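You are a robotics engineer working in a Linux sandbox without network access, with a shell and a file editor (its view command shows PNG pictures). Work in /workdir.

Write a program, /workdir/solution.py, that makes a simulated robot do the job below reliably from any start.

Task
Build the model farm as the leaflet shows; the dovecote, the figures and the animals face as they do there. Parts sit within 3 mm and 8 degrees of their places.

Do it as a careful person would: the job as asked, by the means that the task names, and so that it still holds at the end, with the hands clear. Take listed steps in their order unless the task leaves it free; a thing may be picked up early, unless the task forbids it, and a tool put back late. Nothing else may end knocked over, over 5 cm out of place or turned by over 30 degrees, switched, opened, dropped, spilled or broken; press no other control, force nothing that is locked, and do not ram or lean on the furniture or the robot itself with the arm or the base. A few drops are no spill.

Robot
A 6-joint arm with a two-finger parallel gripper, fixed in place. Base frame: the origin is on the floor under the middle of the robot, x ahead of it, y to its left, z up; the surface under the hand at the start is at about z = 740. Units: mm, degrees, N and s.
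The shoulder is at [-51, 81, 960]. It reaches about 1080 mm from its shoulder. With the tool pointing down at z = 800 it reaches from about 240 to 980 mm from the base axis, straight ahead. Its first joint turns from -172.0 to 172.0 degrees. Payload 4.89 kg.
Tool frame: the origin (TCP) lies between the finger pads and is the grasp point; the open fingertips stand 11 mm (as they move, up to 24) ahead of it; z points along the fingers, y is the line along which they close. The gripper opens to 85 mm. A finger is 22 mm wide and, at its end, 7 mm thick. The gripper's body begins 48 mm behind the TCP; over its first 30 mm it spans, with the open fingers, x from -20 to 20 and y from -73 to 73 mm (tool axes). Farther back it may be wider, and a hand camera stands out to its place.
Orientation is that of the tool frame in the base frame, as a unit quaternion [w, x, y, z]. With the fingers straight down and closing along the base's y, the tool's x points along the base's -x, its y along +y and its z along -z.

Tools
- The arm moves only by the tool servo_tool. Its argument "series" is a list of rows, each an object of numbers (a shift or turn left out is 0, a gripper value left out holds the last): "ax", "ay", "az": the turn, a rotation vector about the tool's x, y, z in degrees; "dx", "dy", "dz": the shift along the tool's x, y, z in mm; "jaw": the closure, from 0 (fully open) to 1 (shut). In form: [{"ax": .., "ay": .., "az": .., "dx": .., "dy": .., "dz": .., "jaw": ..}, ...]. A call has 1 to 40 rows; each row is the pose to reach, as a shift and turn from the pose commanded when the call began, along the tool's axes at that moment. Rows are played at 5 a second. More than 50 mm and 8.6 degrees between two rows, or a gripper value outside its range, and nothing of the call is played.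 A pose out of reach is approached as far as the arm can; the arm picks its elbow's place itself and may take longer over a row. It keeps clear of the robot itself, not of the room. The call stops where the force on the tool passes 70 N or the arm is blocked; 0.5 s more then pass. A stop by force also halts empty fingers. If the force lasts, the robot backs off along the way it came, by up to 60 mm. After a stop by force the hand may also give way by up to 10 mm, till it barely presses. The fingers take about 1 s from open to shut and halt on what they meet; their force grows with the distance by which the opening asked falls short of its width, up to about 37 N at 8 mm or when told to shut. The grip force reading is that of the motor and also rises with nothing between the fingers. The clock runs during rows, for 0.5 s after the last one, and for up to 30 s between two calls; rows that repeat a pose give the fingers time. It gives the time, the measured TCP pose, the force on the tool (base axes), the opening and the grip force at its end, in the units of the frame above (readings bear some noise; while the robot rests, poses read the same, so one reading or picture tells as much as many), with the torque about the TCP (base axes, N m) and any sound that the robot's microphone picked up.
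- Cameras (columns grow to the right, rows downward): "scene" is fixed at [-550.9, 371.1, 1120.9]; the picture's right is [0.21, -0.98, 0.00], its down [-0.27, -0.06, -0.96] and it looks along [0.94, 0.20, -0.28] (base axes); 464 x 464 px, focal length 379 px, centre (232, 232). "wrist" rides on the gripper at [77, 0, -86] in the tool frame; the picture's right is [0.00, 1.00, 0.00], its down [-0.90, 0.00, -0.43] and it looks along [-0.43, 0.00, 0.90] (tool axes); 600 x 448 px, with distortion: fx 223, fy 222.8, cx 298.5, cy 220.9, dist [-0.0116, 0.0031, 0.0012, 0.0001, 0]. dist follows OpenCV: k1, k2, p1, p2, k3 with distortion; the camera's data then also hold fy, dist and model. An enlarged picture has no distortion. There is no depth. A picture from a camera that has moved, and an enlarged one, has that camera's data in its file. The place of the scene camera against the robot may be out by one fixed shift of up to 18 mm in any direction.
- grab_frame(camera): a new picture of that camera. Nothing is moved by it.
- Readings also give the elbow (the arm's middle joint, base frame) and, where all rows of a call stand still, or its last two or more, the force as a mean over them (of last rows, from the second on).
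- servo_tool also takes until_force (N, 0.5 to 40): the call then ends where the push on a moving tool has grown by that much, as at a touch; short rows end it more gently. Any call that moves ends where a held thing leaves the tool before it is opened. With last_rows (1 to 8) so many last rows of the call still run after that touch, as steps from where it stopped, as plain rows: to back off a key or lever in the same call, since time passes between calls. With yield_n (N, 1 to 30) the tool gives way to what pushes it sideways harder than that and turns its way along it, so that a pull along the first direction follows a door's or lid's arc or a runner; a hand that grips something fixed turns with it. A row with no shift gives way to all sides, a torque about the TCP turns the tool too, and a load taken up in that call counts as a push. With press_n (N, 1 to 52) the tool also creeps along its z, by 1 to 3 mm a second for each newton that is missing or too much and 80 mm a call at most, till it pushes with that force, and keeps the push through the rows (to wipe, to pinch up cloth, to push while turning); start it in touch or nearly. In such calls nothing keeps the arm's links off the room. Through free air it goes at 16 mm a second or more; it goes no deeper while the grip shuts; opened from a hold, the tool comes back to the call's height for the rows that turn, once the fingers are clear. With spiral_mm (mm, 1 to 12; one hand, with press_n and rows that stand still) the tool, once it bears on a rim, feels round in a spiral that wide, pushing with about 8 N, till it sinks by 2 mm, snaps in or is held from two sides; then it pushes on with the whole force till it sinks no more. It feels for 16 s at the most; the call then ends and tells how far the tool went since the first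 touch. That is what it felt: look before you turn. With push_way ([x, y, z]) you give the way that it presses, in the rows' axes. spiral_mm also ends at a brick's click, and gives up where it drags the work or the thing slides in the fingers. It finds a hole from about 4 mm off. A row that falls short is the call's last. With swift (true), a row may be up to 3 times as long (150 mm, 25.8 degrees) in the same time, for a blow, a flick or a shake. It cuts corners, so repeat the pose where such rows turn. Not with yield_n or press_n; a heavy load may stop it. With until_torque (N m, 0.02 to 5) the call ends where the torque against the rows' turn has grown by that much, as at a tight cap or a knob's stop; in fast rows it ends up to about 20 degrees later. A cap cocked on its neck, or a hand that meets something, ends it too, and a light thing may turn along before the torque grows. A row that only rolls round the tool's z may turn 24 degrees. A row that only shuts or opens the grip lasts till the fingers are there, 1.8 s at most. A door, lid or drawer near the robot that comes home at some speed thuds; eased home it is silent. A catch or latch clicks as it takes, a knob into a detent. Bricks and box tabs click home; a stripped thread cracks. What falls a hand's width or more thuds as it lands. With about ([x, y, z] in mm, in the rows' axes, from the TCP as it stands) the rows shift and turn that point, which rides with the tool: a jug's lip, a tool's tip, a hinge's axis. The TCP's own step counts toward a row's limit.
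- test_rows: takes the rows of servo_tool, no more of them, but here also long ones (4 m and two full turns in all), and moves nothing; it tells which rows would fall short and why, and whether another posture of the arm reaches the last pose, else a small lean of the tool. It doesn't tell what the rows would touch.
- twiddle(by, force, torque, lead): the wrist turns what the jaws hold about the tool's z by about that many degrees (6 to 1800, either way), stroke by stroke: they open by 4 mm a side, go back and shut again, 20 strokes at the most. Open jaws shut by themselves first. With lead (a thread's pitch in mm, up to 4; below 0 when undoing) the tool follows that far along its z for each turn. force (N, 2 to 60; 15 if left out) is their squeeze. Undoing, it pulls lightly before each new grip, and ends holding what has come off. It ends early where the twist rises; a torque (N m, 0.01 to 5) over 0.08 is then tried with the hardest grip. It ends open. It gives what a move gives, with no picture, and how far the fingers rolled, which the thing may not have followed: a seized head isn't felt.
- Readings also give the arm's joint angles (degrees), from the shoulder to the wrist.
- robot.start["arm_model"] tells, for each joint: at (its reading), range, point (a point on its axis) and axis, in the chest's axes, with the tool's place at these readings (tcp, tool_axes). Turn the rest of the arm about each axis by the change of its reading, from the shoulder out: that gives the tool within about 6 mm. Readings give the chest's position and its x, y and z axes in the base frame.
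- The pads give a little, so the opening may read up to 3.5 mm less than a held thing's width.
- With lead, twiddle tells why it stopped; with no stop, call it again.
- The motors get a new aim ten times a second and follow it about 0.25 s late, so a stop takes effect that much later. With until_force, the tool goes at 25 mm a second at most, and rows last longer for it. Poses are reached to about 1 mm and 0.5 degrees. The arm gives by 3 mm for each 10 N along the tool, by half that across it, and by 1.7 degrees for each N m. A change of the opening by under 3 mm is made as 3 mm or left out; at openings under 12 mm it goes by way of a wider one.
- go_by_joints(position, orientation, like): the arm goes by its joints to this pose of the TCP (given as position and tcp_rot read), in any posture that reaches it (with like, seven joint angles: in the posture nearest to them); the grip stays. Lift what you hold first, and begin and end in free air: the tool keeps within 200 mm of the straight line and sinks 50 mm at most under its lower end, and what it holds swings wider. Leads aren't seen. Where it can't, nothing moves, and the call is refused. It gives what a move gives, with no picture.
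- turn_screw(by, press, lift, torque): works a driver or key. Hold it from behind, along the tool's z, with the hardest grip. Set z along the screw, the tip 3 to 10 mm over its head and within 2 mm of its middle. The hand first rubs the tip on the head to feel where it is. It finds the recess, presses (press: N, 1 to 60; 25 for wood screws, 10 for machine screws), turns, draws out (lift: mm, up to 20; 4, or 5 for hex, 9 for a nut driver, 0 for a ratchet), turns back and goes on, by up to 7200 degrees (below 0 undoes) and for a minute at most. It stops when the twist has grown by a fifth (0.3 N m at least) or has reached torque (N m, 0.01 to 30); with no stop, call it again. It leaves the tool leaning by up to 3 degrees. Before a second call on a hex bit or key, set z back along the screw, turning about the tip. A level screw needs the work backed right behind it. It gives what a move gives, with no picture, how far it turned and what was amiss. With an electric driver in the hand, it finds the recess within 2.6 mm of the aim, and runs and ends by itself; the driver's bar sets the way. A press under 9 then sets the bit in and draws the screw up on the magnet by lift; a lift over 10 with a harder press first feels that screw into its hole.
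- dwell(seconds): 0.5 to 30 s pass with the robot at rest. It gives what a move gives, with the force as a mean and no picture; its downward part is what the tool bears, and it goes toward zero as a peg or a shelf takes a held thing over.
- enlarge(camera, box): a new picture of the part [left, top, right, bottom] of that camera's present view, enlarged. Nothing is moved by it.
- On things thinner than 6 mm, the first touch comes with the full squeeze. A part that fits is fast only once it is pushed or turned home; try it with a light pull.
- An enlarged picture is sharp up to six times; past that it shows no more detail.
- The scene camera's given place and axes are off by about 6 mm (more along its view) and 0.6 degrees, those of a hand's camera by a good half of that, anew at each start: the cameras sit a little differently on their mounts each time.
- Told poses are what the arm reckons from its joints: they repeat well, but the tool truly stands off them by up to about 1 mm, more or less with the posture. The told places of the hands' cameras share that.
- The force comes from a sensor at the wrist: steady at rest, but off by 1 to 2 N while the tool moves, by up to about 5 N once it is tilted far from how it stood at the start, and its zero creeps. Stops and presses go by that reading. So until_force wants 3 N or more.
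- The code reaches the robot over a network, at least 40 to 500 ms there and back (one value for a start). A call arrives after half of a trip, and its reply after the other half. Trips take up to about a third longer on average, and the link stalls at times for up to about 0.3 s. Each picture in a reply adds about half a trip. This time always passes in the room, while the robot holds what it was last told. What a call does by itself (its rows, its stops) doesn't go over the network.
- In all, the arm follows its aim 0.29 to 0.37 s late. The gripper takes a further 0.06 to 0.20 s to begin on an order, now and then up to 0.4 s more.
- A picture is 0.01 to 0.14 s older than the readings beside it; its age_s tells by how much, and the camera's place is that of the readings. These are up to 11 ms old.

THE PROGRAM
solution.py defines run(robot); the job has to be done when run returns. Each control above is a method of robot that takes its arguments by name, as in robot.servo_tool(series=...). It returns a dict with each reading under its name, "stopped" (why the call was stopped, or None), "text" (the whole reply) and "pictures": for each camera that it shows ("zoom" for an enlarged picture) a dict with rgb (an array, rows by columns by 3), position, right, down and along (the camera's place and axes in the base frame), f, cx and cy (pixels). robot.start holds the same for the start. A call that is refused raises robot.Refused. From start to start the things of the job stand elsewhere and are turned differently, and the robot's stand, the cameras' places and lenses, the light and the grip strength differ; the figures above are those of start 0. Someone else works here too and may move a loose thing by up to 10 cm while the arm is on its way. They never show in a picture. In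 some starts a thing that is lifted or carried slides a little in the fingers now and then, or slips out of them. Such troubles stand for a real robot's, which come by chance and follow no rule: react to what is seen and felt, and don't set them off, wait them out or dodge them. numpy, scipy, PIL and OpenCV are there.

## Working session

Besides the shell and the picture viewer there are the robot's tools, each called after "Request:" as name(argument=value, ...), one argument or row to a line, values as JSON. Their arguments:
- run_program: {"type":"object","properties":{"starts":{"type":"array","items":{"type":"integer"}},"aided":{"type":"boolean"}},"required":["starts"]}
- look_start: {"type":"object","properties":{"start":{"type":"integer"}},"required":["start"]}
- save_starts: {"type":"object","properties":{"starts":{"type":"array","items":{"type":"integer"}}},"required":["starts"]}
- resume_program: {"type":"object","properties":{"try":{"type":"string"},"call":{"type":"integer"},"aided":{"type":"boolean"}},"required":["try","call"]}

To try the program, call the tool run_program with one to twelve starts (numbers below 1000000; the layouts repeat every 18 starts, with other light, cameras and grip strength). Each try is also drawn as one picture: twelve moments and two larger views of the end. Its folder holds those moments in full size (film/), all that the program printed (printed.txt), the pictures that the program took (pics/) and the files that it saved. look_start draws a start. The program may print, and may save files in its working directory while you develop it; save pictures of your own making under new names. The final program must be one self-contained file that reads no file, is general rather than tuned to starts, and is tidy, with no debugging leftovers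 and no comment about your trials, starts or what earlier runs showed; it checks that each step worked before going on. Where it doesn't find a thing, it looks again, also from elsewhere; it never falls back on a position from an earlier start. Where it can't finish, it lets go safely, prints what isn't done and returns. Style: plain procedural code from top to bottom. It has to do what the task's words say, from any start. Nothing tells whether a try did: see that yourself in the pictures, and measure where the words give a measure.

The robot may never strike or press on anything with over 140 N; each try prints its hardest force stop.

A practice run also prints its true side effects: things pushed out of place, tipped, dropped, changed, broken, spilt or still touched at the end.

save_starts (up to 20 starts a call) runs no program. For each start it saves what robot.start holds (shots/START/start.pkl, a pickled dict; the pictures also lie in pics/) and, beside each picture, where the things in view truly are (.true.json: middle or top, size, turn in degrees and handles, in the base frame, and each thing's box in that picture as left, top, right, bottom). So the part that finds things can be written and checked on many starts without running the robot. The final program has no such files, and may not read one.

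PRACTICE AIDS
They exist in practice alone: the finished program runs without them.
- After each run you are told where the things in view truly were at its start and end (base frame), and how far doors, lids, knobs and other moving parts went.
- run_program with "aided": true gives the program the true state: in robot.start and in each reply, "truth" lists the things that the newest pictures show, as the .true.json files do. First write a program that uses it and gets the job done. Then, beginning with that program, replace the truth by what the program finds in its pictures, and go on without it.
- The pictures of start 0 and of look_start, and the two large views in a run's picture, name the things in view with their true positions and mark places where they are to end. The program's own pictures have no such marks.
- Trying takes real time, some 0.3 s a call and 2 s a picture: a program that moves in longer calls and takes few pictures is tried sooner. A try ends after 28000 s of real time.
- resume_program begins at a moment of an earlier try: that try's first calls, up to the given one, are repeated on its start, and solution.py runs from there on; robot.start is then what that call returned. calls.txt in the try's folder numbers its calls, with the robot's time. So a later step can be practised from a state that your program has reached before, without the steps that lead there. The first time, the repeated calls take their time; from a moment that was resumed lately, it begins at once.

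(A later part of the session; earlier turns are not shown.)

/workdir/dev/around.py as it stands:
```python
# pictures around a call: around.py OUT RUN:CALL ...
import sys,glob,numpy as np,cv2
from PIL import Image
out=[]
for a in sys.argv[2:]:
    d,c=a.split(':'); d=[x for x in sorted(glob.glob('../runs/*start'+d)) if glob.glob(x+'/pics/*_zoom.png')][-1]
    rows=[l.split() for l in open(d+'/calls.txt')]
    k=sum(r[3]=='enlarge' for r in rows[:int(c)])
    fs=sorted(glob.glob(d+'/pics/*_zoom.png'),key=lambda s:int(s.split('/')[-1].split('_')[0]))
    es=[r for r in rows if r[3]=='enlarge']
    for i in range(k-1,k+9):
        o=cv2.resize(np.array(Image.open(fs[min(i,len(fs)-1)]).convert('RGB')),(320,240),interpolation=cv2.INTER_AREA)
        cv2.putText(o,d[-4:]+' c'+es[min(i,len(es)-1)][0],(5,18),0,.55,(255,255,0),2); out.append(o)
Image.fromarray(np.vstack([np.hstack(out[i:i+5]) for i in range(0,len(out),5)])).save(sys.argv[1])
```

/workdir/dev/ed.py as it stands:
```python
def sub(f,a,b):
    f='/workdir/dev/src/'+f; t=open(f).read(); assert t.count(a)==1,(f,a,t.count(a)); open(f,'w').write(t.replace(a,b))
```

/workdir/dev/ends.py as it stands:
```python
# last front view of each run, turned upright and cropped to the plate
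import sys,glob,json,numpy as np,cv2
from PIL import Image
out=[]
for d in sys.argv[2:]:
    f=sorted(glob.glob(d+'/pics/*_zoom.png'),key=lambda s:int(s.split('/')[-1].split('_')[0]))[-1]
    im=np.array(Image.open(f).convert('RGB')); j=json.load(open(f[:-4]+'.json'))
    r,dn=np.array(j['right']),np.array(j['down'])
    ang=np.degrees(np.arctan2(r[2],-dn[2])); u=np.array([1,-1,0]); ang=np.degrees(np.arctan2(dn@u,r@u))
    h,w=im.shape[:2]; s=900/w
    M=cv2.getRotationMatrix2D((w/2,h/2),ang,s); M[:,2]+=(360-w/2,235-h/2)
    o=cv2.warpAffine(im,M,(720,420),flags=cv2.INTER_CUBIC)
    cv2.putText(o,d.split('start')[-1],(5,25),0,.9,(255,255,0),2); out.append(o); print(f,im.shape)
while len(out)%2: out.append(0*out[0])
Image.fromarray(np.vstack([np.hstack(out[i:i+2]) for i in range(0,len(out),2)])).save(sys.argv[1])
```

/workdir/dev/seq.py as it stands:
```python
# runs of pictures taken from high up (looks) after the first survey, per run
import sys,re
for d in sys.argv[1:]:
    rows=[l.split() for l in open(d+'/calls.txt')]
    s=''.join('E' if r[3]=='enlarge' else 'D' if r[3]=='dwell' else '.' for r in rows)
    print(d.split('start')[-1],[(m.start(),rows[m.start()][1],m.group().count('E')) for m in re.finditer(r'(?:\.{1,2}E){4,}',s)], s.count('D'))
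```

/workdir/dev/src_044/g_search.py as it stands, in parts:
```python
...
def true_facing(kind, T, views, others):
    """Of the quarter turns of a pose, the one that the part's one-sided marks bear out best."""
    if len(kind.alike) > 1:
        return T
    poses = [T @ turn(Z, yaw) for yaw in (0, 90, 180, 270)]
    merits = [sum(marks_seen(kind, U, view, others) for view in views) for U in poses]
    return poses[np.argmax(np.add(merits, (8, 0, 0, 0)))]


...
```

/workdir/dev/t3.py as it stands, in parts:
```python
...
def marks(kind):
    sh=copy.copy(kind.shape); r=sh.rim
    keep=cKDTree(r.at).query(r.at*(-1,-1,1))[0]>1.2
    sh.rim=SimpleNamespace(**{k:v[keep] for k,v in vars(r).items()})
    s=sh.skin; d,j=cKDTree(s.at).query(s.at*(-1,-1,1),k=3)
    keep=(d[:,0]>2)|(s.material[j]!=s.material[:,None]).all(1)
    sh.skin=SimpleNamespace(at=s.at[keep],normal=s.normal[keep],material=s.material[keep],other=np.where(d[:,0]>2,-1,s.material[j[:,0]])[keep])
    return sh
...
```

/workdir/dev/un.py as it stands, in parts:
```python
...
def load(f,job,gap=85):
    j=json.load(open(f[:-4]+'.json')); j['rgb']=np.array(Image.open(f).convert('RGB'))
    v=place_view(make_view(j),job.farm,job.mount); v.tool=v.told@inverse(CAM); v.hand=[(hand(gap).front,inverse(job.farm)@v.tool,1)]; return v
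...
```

```bash
cd /workdir/dev; free -m | head -2; OMP_NUM_THREADS=1 python t42.py f3c.pkl ../runs/032_* ../runs/040_start630[69] > b.out 2>&1; tail -2 b.out; python t43.py
```

```text
               total        used        free      shared  buff/cache   available
Mem:            3984         376        3482          13         358        3608
../runs/040_start6306 331
../runs/040_start6309 383
0 0 false {'dovto': 3, 'shepo': 2, 'floro': 3, 'henro': 1} | unfixed {'donyo': 56, 'donym': 12, 'dovto': 92, 'shepo': 6, 'shedo': 20, 'floro': 30, 'henro': 21}
0.1 0 false {'dovto': 5, 'shepo': 5, 'floro': 1} | unfixed {'donyo': 58, 'donym': 12, 'dovto': 93, 'shepo': 5, 'shedo': 23, 'floro': 21, 'henro': 19}
0.2 0 false {'dovto': 4, 'shepo': 5, 'floro': 3} | unfixed {'donyo': 59, 'donym': 13, 'dovto': 93, 'shepo': 5, 'shedo': 24, 'floro': 15, 'henro': 19}
0.4 0 false {'donyo': 3, 'donym': 2, 'dovto': 6, 'shepo': 5, 'shedo': 5, 'floro': 3} | unfixed {'donyo': 69, 'donym': 19, 'dovto': 85, 'shepo': 5, 'shedo': 24, 'floro': 7, 'henro': 19}
0.1 0.1 false {'donyo': 1, 'dovto': 19, 'shepo': 5, 'henro': 1} | unfixed {'donyo': 57, 'donym': 13, 'dovto': 93, 'shepo': 5, 'shedo': 20, 'floro': 19, 'henro': 19}
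0.2 0.2 false {'donyo': 8, 'donym': 2, 'dovto': 25, 'shepo': 5, 'henro': 1} | unfixed {'donyo': 58, 'donym': 18, 'dovto': 93, 'shepo': 5, 'shedo': 22, 'floro': 13, 'henro': 19}
0.4 0.4 false {'donyo': 31, 'donym': 8, 'dovto': 25, 'shepo': 5, 'henro': 1} | unfixed {'donyo': 63, 'donym': 22, 'dovto': 91, 'shepo': 5, 'shedo': 24, 'floro': 8, 'henro': 19}
Counter({'donyo': 273, 'shepo': 264, 'dovto': 236, 'dovtm': 118, 'shedo': 111, 'floro': 99, 'henro': 77, 'shepm': 58, 'shedm': 56, 'henrm': 55, 'florm': 53, 'donym': 38})
donkey one right own/twin [1.8 0.9] wrong [-0.8 -0.9] margin pct0,5,50: edges [-6.2 -0.8 30.1] col [-105.9  -49.9    4.7] col2 [-102.2  -55.6   -0.1]
donkey many right own/twin [1.7 1.6] wrong [-1.2 -1.3] margin pct0,5,50: edges [-4.4 -0.8 12.8] col [-26.5 -25.3 -18.1] col2 [-218.6 -151.7  -47. ]
dovecote foot one right own/twin [ 1.7 -1.9] wrong [-1.5  1.3] margin pct0,5,50: edges [-6.7  0.5 36.2] col [-165.9   -1.9  189.4] col2 [-183.     0.   379.6]
dovecote foot many right own/twin [ 2.  -1.9] wrong [-1.1  0.9] margin pct0,5,50: edges [ 79.4  87.4 109. ] col [664.6 792.7 977.4] col2 [1211.2 1404.4 1671.2]
dovecote loft one right own/twin [0.9 0.2] wrong [-0.5  0.5] margin pct0,5,50: edges [-48.4  -2.9   0. ] col [-91.4 -11.3  -9.9] col2 [-291.2 -231.1  -10.6]
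dovecote loft many right own/twin [ 1.7 -0.1] wrong [-0.5  1.8] margin pct0,5,50: edges [ 27.4 140.1 206.4] col [231.2 282.6 572.7] col2 [239.8 303.5 740.7]
flower seller one right own/twin [ 1.1 -1.7] wrong [-1.9  0.5] margin pct0,5,50: edges [-10.5  -5.   28.4] col [-158.7   -0.2   78.8] col2 [-12.8   0.  190.3]
flower seller many right own/twin [ 1.1 -1.7] wrong [-1.8  0.6] margin pct0,5,50: edges [42.9 57.1 98.1] col [310.3 407.4 500.1] col2 [449.4 533.8 742.3]
hen keeper one right own/twin [ 1.9 -0.7] wrong [0.4 1.5] margin pct0,5,50: edges [-8.6  1.1 12.7] col [-50.8 -36.   34.5] col2 [-16.   -7.9  81.6]
hen keeper many right own/twin [ 1.7 -0.4] wrong [0.4 1.5] margin pct0,5,50: edges [25.4 27.6 50.8] col [ 41.2  55.6 126.4] col2 [152.8 189.7 390.4]
sheep one right own/twin [ 1.9 -0.9] wrong [-0.9 -0.8] margin pct0,5,50: edges [-9.3 18.7 34.9] col [-149.6   18.9   86.1] col2 [-161.2   17.8  114.6]
sheep many right own/twin [ 1.8 -0.5] wrong [-0.8 -0.8] margin pct0,5,50: edges [102.3 118.6 150.1] col [329.2 347.2 525.6] col2 [218.1 303.4 521.9]
shepherd one right own/twin [ 1.3 -1. ] wrong [-1.5 -0.3] margin pct0,5,50: edges [-2.6  0.  24.3] col [-48.9 -47.   51.2] col2 [-37.5 -20.2  65.3]
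shepherd many right own/twin [ 1.5 -0.7] wrong [-1.3 -0.8] margin pct0,5,50: edges [ 22.1  43.5 121.1] col [ 31.5  74.8 154.7] col2 [ 18.9  47.8 165.3]
```

```bash
cd /workdir/dev; cat > t44.py <<'E'
import pickle, numpy as np, collections
np.set_printoptions(suppress=True,linewidth=200,precision=1)
R=sum((pickle.load(open(f'f3{x}.pkl','rb')) for x in 'abc'),[])
R=[r for r in R if not (r[0]=='start7202' and r[2]=='flower seller' and r[4]==1 and 470<r[1]<500)]
for run,c,name,how,stage,D in R:
    m=D.sum(0)[:,0]
    if m[1:].max()>m[0]+4: print(run,c,name,how,stage,m)
E
python t44.py
```

```text
start5413 358 flower seller one 0 [1.4 2.5 4.8 6.1]
start6312 0 donkey many 1 [ -1.8   2.4  -3.5 -11.4]
start6315 399 flower seller one 1 [  2.4  -8.2 -12.   10.2]
start7214 0 donkey many 1 [-5.6 -7.3 -1.3 -4.4]
start7202 156 dovecote loft one 0 [-10.9   0.    0.    0. ]
start7202 433 sheep one 1 [-3.5  5.7  5.4  1. ]
start7202 457 flower seller one 0 [ 1.4  4.4 11.9  5.4]
start7202 461 flower seller one 0 [ 1.4  4.6 11.4  7. ]
start7202 463 flower seller one 0 [0.4 4.5 7.7 8.3]
start7204 457 dovecote loft one 1 [ 0.   4.9 -2.3  0. ]
start7204 636 sheep one 1 [1.5 3.6 0.7 5.5]
start7208 393 dovecote foot one 1 [0.  0.  0.  6.7]
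start7208 379 flower seller one 0 [1.4 2.4 8.4 9.8]
start7208 283 hen keeper one 1 [ 0.2  0.6 -0.9  8.8]
start5408 352 dovecote foot one 1 [0.  0.  4.2 0. ]
start5414 100 dovecote loft one 0 [21.  37.2  0.   0. ]
start6306 125 donkey one 1 [ 0.   2.7 -2.1  6.2]
start6306 402 sheep one 1 [ 2.   8.5  2.1 10.1]
start6309 86 dovecote loft one 0 [-2.8  0.   0.  45.6]
```

```bash
cd /workdir/dev; python - <<'E'
from ed import sub
sub('g_search.py','''    """Of the quarter turns of a pose, the one that the part's one-sided marks bear out best."""
''','''    """Of the quarter turns of a pose, the one that the part's one-sided marks bear out best. A single view needs
    clearer signs to overrule the pose, since shading can pass for marks."""
''')
sub('g_search.py',"(8, 0, 0, 0)","(8 if len(views) > 1 else 16, 0, 0, 0)")
E
python build.py final; grep -n "DEV\|trace\|INJECT\|SLIP\|open(" ../solution.py; python lint.py; awk 'length>120' ../solution.py; diff final_044.py ../solution.py; cp ../solution.py final_046.py; rm -rf src_046; cp -r src src_046; python -c "print([ (s,s%18) for s in range(8100,8118)])"
```

```text
2132 lines
unused {'run'}
1192c1192,1193
<     """Of the quarter turns of a pose, the one that the part's one-sided marks bear out best."""
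---
>     """Of the quarter turns of a pose, the one that the part's one-sided marks bear out best. A single view needs
>     clearer signs to overrule the pose, since shading can pass for marks."""
1197c1198
<     return poses[np.argmax(np.add(merits, (8, 0, 0, 0)))]
---
>     return poses[np.argmax(np.add(merits, (8 if len(views) > 1 else 16, 0, 0, 0)))]
[(8100, 0), (8101, 1), (8102, 2), (8103, 3), (8104, 4), (8105, 5), (8106, 6), (8107, 7), (8108, 8), (8109, 9), (8110, 10), (8111, 11), (8112, 12), (8113, 13), (8114, 14), (8115, 15), (8116, 16), (8117, 17)]
```

Request:
run_program(
  starts=[8100,8103,8107,8109,8112,8115],
)

```text
start 8100: the program ran to its end; ended at 1020 s after 426 calls; force stops 0; side effects: none; picture: runs/046_start8100/film.png
truly, at the start (base frame, mm): long barn wall middle [283.0, 757.0, 789.0], turned -45.0 degrees; short barn wall middle [44.0, 796.0, 746.0], turned -82.0 degrees; short barn wall middle [176.0, 934.0, 746.0], turned 124.0 degrees; barn post middle [198.0, 743.0, 788.0], turned -45.0 degrees; barn post middle [233.0, 707.0, 788.0], turned -45.0 degrees; clay donkey middle [242.0, 482.0, 780.0], turned 3.0 degrees; barn beam middle [208.0, 407.0, 755.0], turned -61.0 degrees; barn roof middle [120.0, 588.0, 779.0], turned -170.0 degrees; dovecote foot middle [622.0, 396.0, 782.0], turned -45.0 degrees; dovecote loft middle [456.0, 258.0, 777.0], turned -45.0 degrees; dovecote roof middle [513.0, 195.0, 775.0], turned -45.0 degrees; brass finial middle [424.0, 314.0, 773.0], turned -77.0 degrees; model cypress middle [742.0, 297.0, 807.0], turned -45.0 degrees; model cypress middle [693.0, 248.0, 807.0], turned -45.0 degrees; model well middle [679.0, 340.0, 768.0], turned -45.0 degrees; well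 canopy middle [603.0, 156.0, 777.0], turned -62.0 degrees
truly, at the end (base frame, mm): long barn wall middle [417.0, 608.0, 799.0], turned -45.0 degrees; short barn wall middle [353.0, 627.0, 799.0], turned -44.0 degrees; short barn wall middle [437.0, 544.0, 799.0], turned -45.0 degrees; barn post middle [323.0, 598.0, 798.0], turned -135.0 degrees; barn post middle [407.0, 515.0, 798.0], turned -45.0 degrees; clay donkey middle [388.0, 574.0, 790.0], turned -45.0 degrees; barn beam middle [365.0, 556.0, 831.0], turned -45.0 degrees; barn roof middle [392.0, 583.0, 857.0], turned -45.0 degrees; dovecote foot middle [508.0, 481.0, 792.0], turned -45.0 degrees; dovecote loft middle [508.0, 481.0, 839.0], turned -45.0 degrees; dovecote roof middle [509.0, 480.0, 879.0], turned -45.0 degrees; brass finial middle [509.0, 481.0, 912.0], turned 69.0 degrees; model cypress middle [483.0, 530.0, 817.0], turned 45.0 degrees; model cypress middle [553.0, 451.0, 817.0], turned -135.0 degrees; model well middle [422.0, 437.0, 778.0], turned -45.0 degrees; well canopy middle [423.0, 437.0, 808.0], turned 135.0 degrees
The farm is built.

start 8103: the program ran to its end; ended at 1092 s after 435 calls; force stops 0; side effects: none; picture: runs/046_start8103/film.png
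truly, at the start (base frame, mm): long barn wall middle [318.0, 721.0, 789.0], turned -45.0 degrees; short barn wall middle [237.0, 803.0, 789.0], turned -45.0 degrees; short barn wall middle [141.0, 742.0, 789.0], turned 25.0 degrees; barn post middle [233.0, 707.0, 788.0], turned -45.0 degrees; barn post middle [269.0, 672.0, 788.0], turned -45.0 degrees; clay donkey middle [245.0, 534.0, 780.0], turned 55.0 degrees; barn beam middle [241.0, 360.0, 749.0], turned 133.0 degrees; barn roof middle [82.0, 635.0, 779.0], turned -17.0 degrees; dovecote foot middle [658.0, 361.0, 782.0], turned -45.0 degrees; dovecote loft middle [491.0, 223.0, 777.0], turned -45.0 degrees; dovecote roof middle [548.0, 159.0, 775.0], turned -45.0 degrees; brass finial middle [286.0, 446.0, 773.0], turned 47.0 degrees; model cypress middle [778.0, 262.0, 807.0], turned -45.0 degrees; model cypress middle [728.0, 212.0, 807.0], turned -45.0 degrees; model well middle [714.0, 304.0, 768.0], turned -45.0 degrees; well canopy middle [639.0, 66.0, 768.0], turned -141.0 degrees
truly, at the end (base frame, mm): short barn wall middle [473.0, 509.0, 799.0], turned 135.0 degrees; short barn wall middle [389.0, 592.0, 799.0], turned 135.0 degrees; barn post middle [359.0, 563.0, 798.0], turned 45.0 degrees; barn post middle [442.0, 479.0, 798.0], turned -45.0 degrees; clay donkey middle [422.0, 540.0, 790.0], turned -45.0 degrees; barn beam middle [401.0, 521.0, 831.0], turned -45.0 degrees; barn roof middle [427.0, 548.0, 857.0], turned 135.0 degrees; dovecote foot middle [544.0, 445.0, 792.0], turned -45.0 degrees; dovecote loft middle [545.0, 445.0, 839.0], turned -45.0 degrees; dovecote roof middle [544.0, 445.0, 879.0], turned -45.0 degrees; brass finial middle [544.0, 444.0, 912.0], turned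 -159.0 degrees; model cypress middle [588.0, 415.0, 817.0], turned 46.0 degrees; model cypress middle [519.0, 495.0, 817.0], turned -135.0 degrees; model well middle [457.0, 401.0, 778.0], turned -45.0 degrees; well canopy middle [458.0, 401.0, 808.0], turned 135.0 degrees; clay shepherd middle [325.0, 519.0, 796.0], turned -45.0 degrees
The farm is built.

start 8107: the program ran to its end; ended at 1075 s after 436 calls; force stops 0; side effects: none; picture: runs/046_start8107/film.png
truly, at the start (base frame, mm): long barn wall middle [354.0, 686.0, 789.0], turned -45.0 degrees; short barn wall middle [214.0, 818.0, 746.0], turned 58.0 degrees; short barn wall middle [219.0, 714.0, 789.0], turned -45.0 degrees; barn post middle [269.0, 672.0, 788.0], turned -45.0 degrees; barn post middle [304.0, 636.0, 788.0], turned -45.0 degrees; clay donkey middle [345.0, 596.0, 780.0], turned -45.0 degrees; barn beam middle [287.0, 396.0, 758.0], turned -53.0 degrees; barn roof middle [205.0, 549.0, 779.0], turned 28.0 degrees; dovecote foot middle [693.0, 325.0, 782.0], turned -45.0 degrees; dovecote loft middle [527.0, 187.0, 777.0], turned -45.0 degrees; dovecote roof middle [548.0, 94.0, 775.0], turned -100.0 degrees; brass finial middle [486.0, 226.0, 773.0], turned -76.0 degrees; model cypress middle [813.0, 226.0, 807.0], turned -45.0 degrees; model cypress middle [764.0, 177.0, 807.0], turned -45.0 degrees; model well middle [750.0, 269.0, 768.0], turned -45.0 degrees; well canopy middle [621.0, 43.0, 759.0], turned -91.0 degrees
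truly, at the end (base frame, mm): long barn wall middle [488.0, 537.0, 799.0], turned -45.0 degrees; short barn wall middle [508.0, 473.0, 799.0], turned -44.0 degrees; short barn wall middle [424.0, 557.0, 799.0], turned -45.0 degrees; barn post middle [478.0, 443.0, 798.0], turned -45.0 degrees; barn post middle [394.0, 527.0, 798.0], turned 45.0 degrees; clay donkey middle [457.0, 504.0, 790.0], turned -45.0 degrees; barn beam middle [437.0, 485.0, 831.0], turned 135.0 degrees; barn roof middle [463.0, 512.0, 857.0], turned 135.0 degrees; dovecote foot middle [580.0, 410.0, 792.0], turned -45.0 degrees; dovecote loft middle [579.0, 410.0, 839.0], turned -45.0 degrees; dovecote roof middle [580.0, 410.0, 879.0], turned -45.0 degrees; brass finial middle [580.0, 410.0, 912.0], turned 51.0 degrees; model cypress middle [555.0, 459.0, 817.0], turned 135.0 degrees; model cypress middle [624.0, 380.0, 817.0], turned -135.0 degrees; model well middle [492.0, 366.0, 778.0], turned -45.0 degrees; well canopy middle [492.0, 366.0, 808.0], turned 135.0 degrees
The farm is built.

start 8109: the program ran to its end; ended at 1267 s after 529 calls; force stops 0; side effects: none; picture: runs/046_start8109/film.png
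truly, at the start (base frame, mm): long barn wall middle [354.0, 686.0, 789.0], turned -45.0 degrees; short barn wall middle [118.0, 725.0, 759.0], turned -131.0 degrees; short barn wall middle [192.0, 799.0, 746.0], turned 145.0 degrees; barn post middle [269.0, 672.0, 788.0], turned -45.0 degrees; barn post middle [304.0, 636.0, 788.0], turned -45.0 degrees; clay donkey middle [345.0, 596.0, 780.0], turned -45.0 degrees; barn beam middle [320.0, 286.0, 746.0], turned 133.0 degrees; barn roof middle [232.0, 557.0, 779.0], turned -78.0 degrees; dovecote foot middle [693.0, 325.0, 782.0], turned -45.0 degrees; dovecote loft middle [527.0, 187.0, 777.0], turned -45.0 degrees; dovecote roof middle [564.0, 104.0, 775.0], turned 18.0 degrees; brass finial middle [618.0, 320.0, 773.0], turned -25.0 degrees; model cypress middle [813.0, 226.0, 807.0], turned -45.0 degrees; model cypress middle [764.0, 177.0, 807.0], turned -45.0 degrees; model well middle [750.0, 269.0, 768.0], turned -45.0 degrees; well canopy middle [794.0, 98.0, 763.0], turned 78.0 degrees
truly, at the end (base frame, mm): long barn wall middle [488.0, 537.0, 799.0], turned -45.0 degrees; short barn wall middle [424.0, 557.0, 799.0], turned 135.0 degrees; short barn wall middle [508.0, 473.0, 799.0], turned 135.0 degrees; barn post middle [394.0, 527.0, 798.0], turned -135.0 degrees; barn post middle [478.0, 444.0, 798.0], turned 45.0 degrees; clay donkey middle [458.0, 504.0, 790.0], turned -45.0 degrees; barn beam middle [436.0, 485.0, 831.0], turned -45.0 degrees; barn roof middle [462.0, 513.0, 857.0], turned 135.0 degrees; dovecote foot middle [580.0, 410.0, 792.0], turned -45.0 degrees; dovecote loft middle [580.0, 410.0, 839.0], turned -45.0 degrees; dovecote roof middle [580.0, 410.0, 879.0], turned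 45.0 degrees; brass finial middle [580.0, 410.0, 912.0], turned -47.0 degrees; model cypress middle [624.0, 380.0, 817.0], turned 45.0 degrees; model cypress middle [554.0, 459.0, 817.0], turned -136.0 degrees; model well middle [493.0, 365.0, 778.0], turned -45.0 degrees; well canopy middle [492.0, 365.0, 808.0], turned 135.0 degrees
The farm is built.

start 8112: the program ran to its end; ended at 1188 s after 456 calls; force stops 0; side effects: none; picture: runs/046_start8112/film.png
truly, at the start (base frame, mm): long barn wall middle [354.0, 757.0, 789.0], turned -45.0 degrees; short barn wall middle [272.0, 838.0, 789.0], turned -45.0 degrees; short barn wall middle [132.0, 733.0, 789.0], turned 174.0 degrees; barn post middle [269.0, 742.0, 788.0], turned -45.0 degrees; barn post middle [304.0, 707.0, 788.0], turned -45.0 degrees; clay donkey middle [289.0, 532.0, 780.0], turned 125.0 degrees; barn beam middle [315.0, 401.0, 758.0], turned -72.0 degrees; barn roof middle [163.0, 604.0, 779.0], turned 141.0 degrees; dovecote foot middle [693.0, 396.0, 782.0], turned -45.0 degrees; dovecote loft middle [527.0, 258.0, 777.0], turned -45.0 degrees; dovecote roof middle [583.0, 194.0, 775.0], turned -45.0 degrees; brass finial middle [474.0, 295.0, 773.0], turned 3.0 degrees; model cypress middle [813.0, 297.0, 807.0], turned -45.0 degrees; model cypress middle [764.0, 247.0, 807.0], turned -45.0 degrees; model well middle [750.0, 339.0, 768.0], turned -45.0 degrees; well canopy middle [655.0, 76.0, 763.0], turned 43.0 degrees
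truly, at the end (base frame, mm): long barn wall middle [488.0, 608.0, 799.0], turned -45.0 degrees; short barn wall middle [508.0, 544.0, 799.0], turned 135.0 degrees; short barn wall middle [424.0, 628.0, 799.0], turned 135.0 degrees; barn post middle [394.0, 598.0, 798.0], turned -135.0 degrees; barn post middle [478.0, 514.0, 798.0], turned -45.0 degrees; clay donkey middle [457.0, 575.0, 790.0], turned -45.0 degrees; barn beam middle [437.0, 556.0, 831.0], turned 135.0 degrees; barn roof middle [463.0, 583.0, 857.0], turned -45.0 degrees; dovecote foot middle [580.0, 480.0, 792.0], turned -45.0 degrees; dovecote loft middle [580.0, 480.0, 839.0], turned -45.0 degrees; dovecote roof middle [581.0, 480.0, 879.0], turned 45.0 degrees; brass finial middle [581.0, 481.0, 912.0], turned -102.0 degrees; model cypress middle [555.0, 531.0, 817.0], turned -43.0 degrees; model cypress middle [624.0, 451.0, 817.0], turned -134.0 degrees; model well middle [493.0, 436.0, 778.0], turned -45.0 degrees; well canopy middle [493.0, 436.0, 808.0], turned 135.0 degrees
The farm is built.

start 8115: the program ran to its end; ended at 968 s after 413 calls; force stops 0; side effects: none; picture: runs/046_start8115/film.png
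truly, at the start (base frame, mm): long barn wall middle [353.0, 686.0, 789.0], turned -45.0 degrees; short barn wall middle [272.0, 767.0, 789.0], turned -45.0 degrees; short barn wall middle [209.0, 652.0, 789.0], turned 32.0 degrees; barn post middle [269.0, 672.0, 788.0], turned -45.0 degrees; barn post middle [304.0, 636.0, 788.0], turned -45.0 degrees; clay donkey middle [345.0, 596.0, 780.0], turned -45.0 degrees; barn beam middle [253.0, 494.0, 758.0], turned 44.0 degrees; barn roof middle [140.0, 569.0, 779.0], turned 57.0 degrees; dovecote foot middle [693.0, 325.0, 782.0], turned -45.0 degrees; dovecote loft middle [527.0, 187.0, 777.0], turned -45.0 degrees; dovecote roof middle [583.0, 124.0, 775.0], turned -45.0 degrees; brass finial middle [411.0, 211.0, 761.0], turned -139.0 degrees; model cypress middle [813.0, 226.0, 807.0], turned -45.0 degrees; model cypress middle [764.0, 177.0, 807.0], turned -45.0 degrees; model well middle [749.0, 269.0, 768.0], turned -45.0 degrees; well canopy middle [762.0, 111.0, 768.0], turned 34.0 degrees
truly, at the end (base frame, mm): short barn wall middle [508.0, 473.0, 799.0], turned 135.0 degrees; short barn wall middle [424.0, 558.0, 799.0], turned -45.0 degrees; barn post middle [478.0, 444.0, 798.0], turned -44.0 degrees; barn post middle [395.0, 528.0, 798.0], turned 45.0 degrees; clay donkey middle [458.0, 504.0, 790.0], turned -45.0 degrees; barn beam middle [437.0, 485.0, 831.0], turned 135.0 degrees; barn roof middle [463.0, 513.0, 857.0], turned 135.0 degrees; dovecote foot middle [580.0, 410.0, 792.0], turned -45.0 degrees; dovecote loft middle [580.0, 409.0, 839.0], turned -45.0 degrees; dovecote roof middle [580.0, 409.0, 879.0], turned 45.0 degrees; brass finial middle [580.0, 410.0, 912.0], turned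 70.0 degrees; model cypress middle [624.0, 381.0, 817.0], turned 43.0 degrees; model cypress middle [554.0, 460.0, 817.0], turned -135.0 degrees; model well middle [493.0, 365.0, 778.0], turned 135.0 degrees; well canopy middle [493.0, 366.0, 808.0], turned 135.0 degrees; clay shepherd middle [360.0, 484.0, 796.0], turned -45.0 degrees
The farm is built.
```

```bash
cd /workdir/dev; python ends.py m1.png ../runs/046_*; python seq.py ../runs/046_*
```

```text
../runs/046_start8100/pics/477_zoom.png (447, 600, 3)
../runs/046_start8103/pics/487_zoom.png (447, 600, 3)
../runs/046_start8107/pics/488_zoom.png (447, 600, 3)
../runs/046_start8109/pics/584_zoom.png (447, 600, 3)
../runs/046_start8112/pics/508_zoom.png (447, 600, 3)
../runs/046_start8115/pics/464_zoom.png (447, 600, 3)
8100 [(4, '12.7', 34), (415, '1004.9', 5)] 0
8103 [(4, '13.0', 38), (179, '438.8', 5), (424, '1074.7', 5)] 0
8107 [(4, '12.4', 34), (97, '224.9', 7), (272, '669.9', 9), (391, '974.1', 4), (425, '1057.4', 5)] 0
8109 [(4, '12.6', 38), (257, '592.1', 5), (477, '1154.7', 7), (518, '1250.7', 5)] 0
8112 [(4, '13.9', 50), (287, '734.6', 12), (445, '1169.2', 5)] 0
8115 [(4, '12.2', 30), (87, '187.2', 13), (402, '952.9', 5)] 0
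```

View /workdir/dev/m1.png

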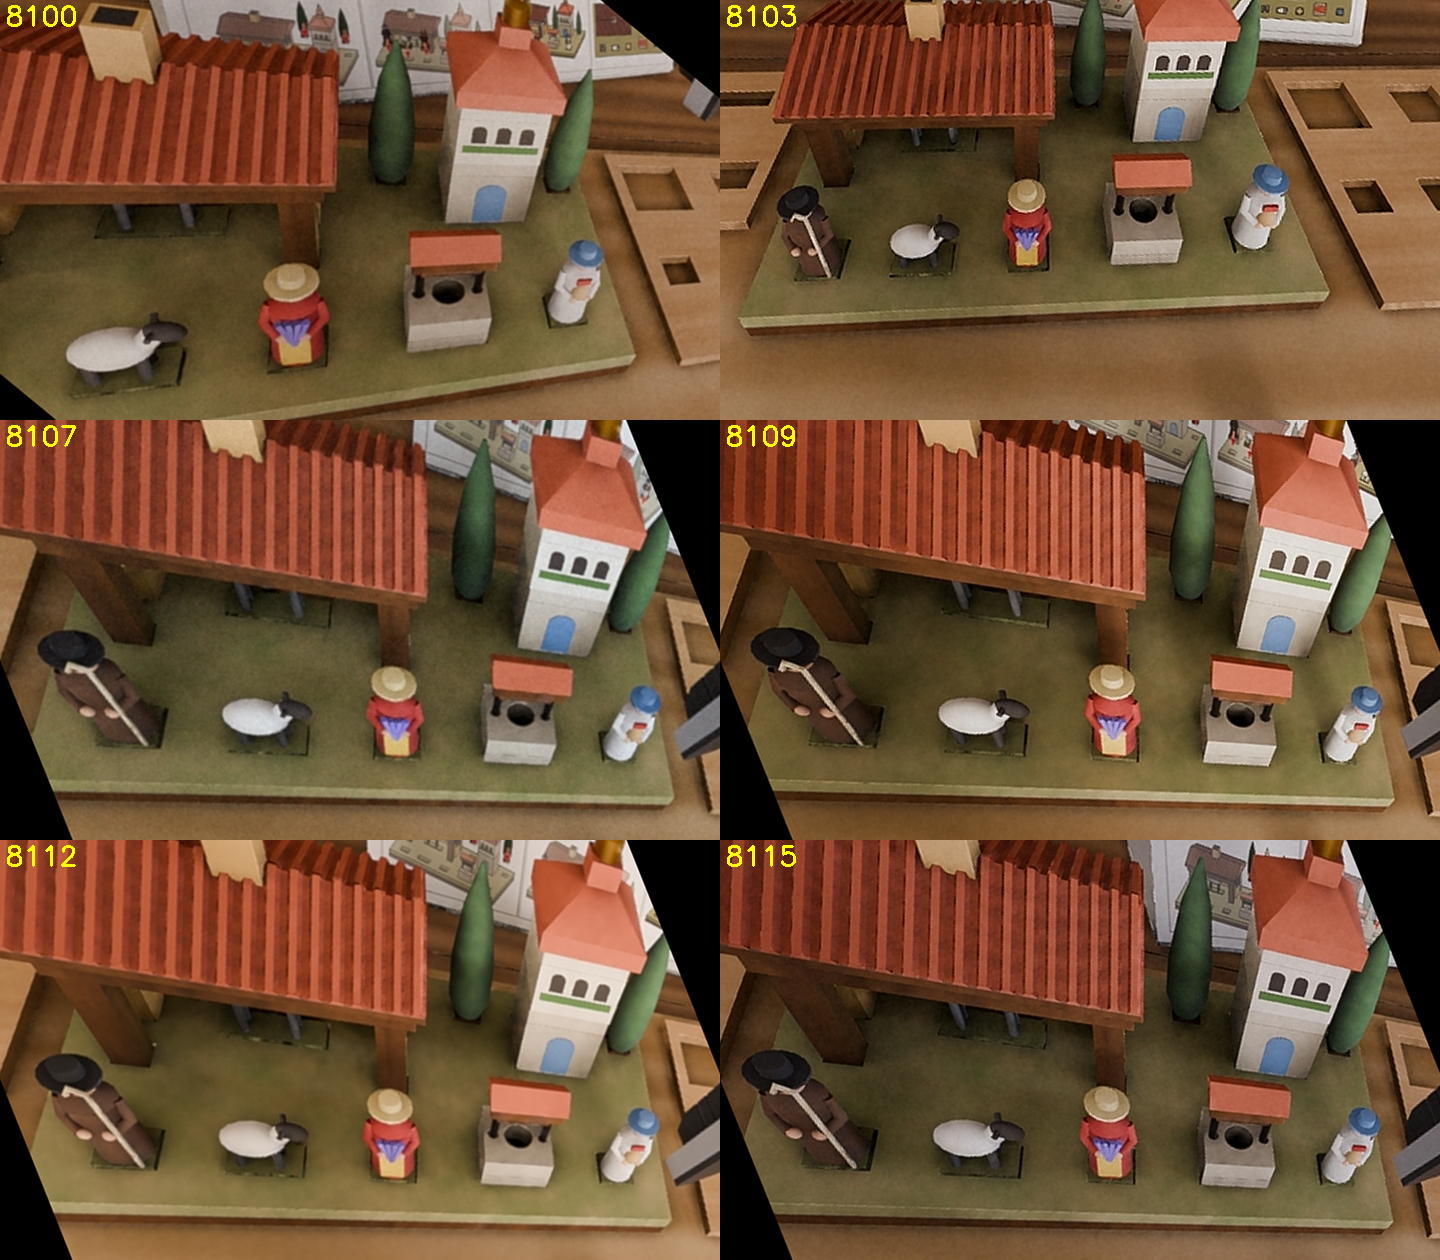

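```bash
cd /workdir/dev; python around.py m2.png 8107:272 8112:287 8115:87 8100:415; python around.py m3.png 8103:176 8107:388 8109:254 8112:268
```

```text
(no output)
```

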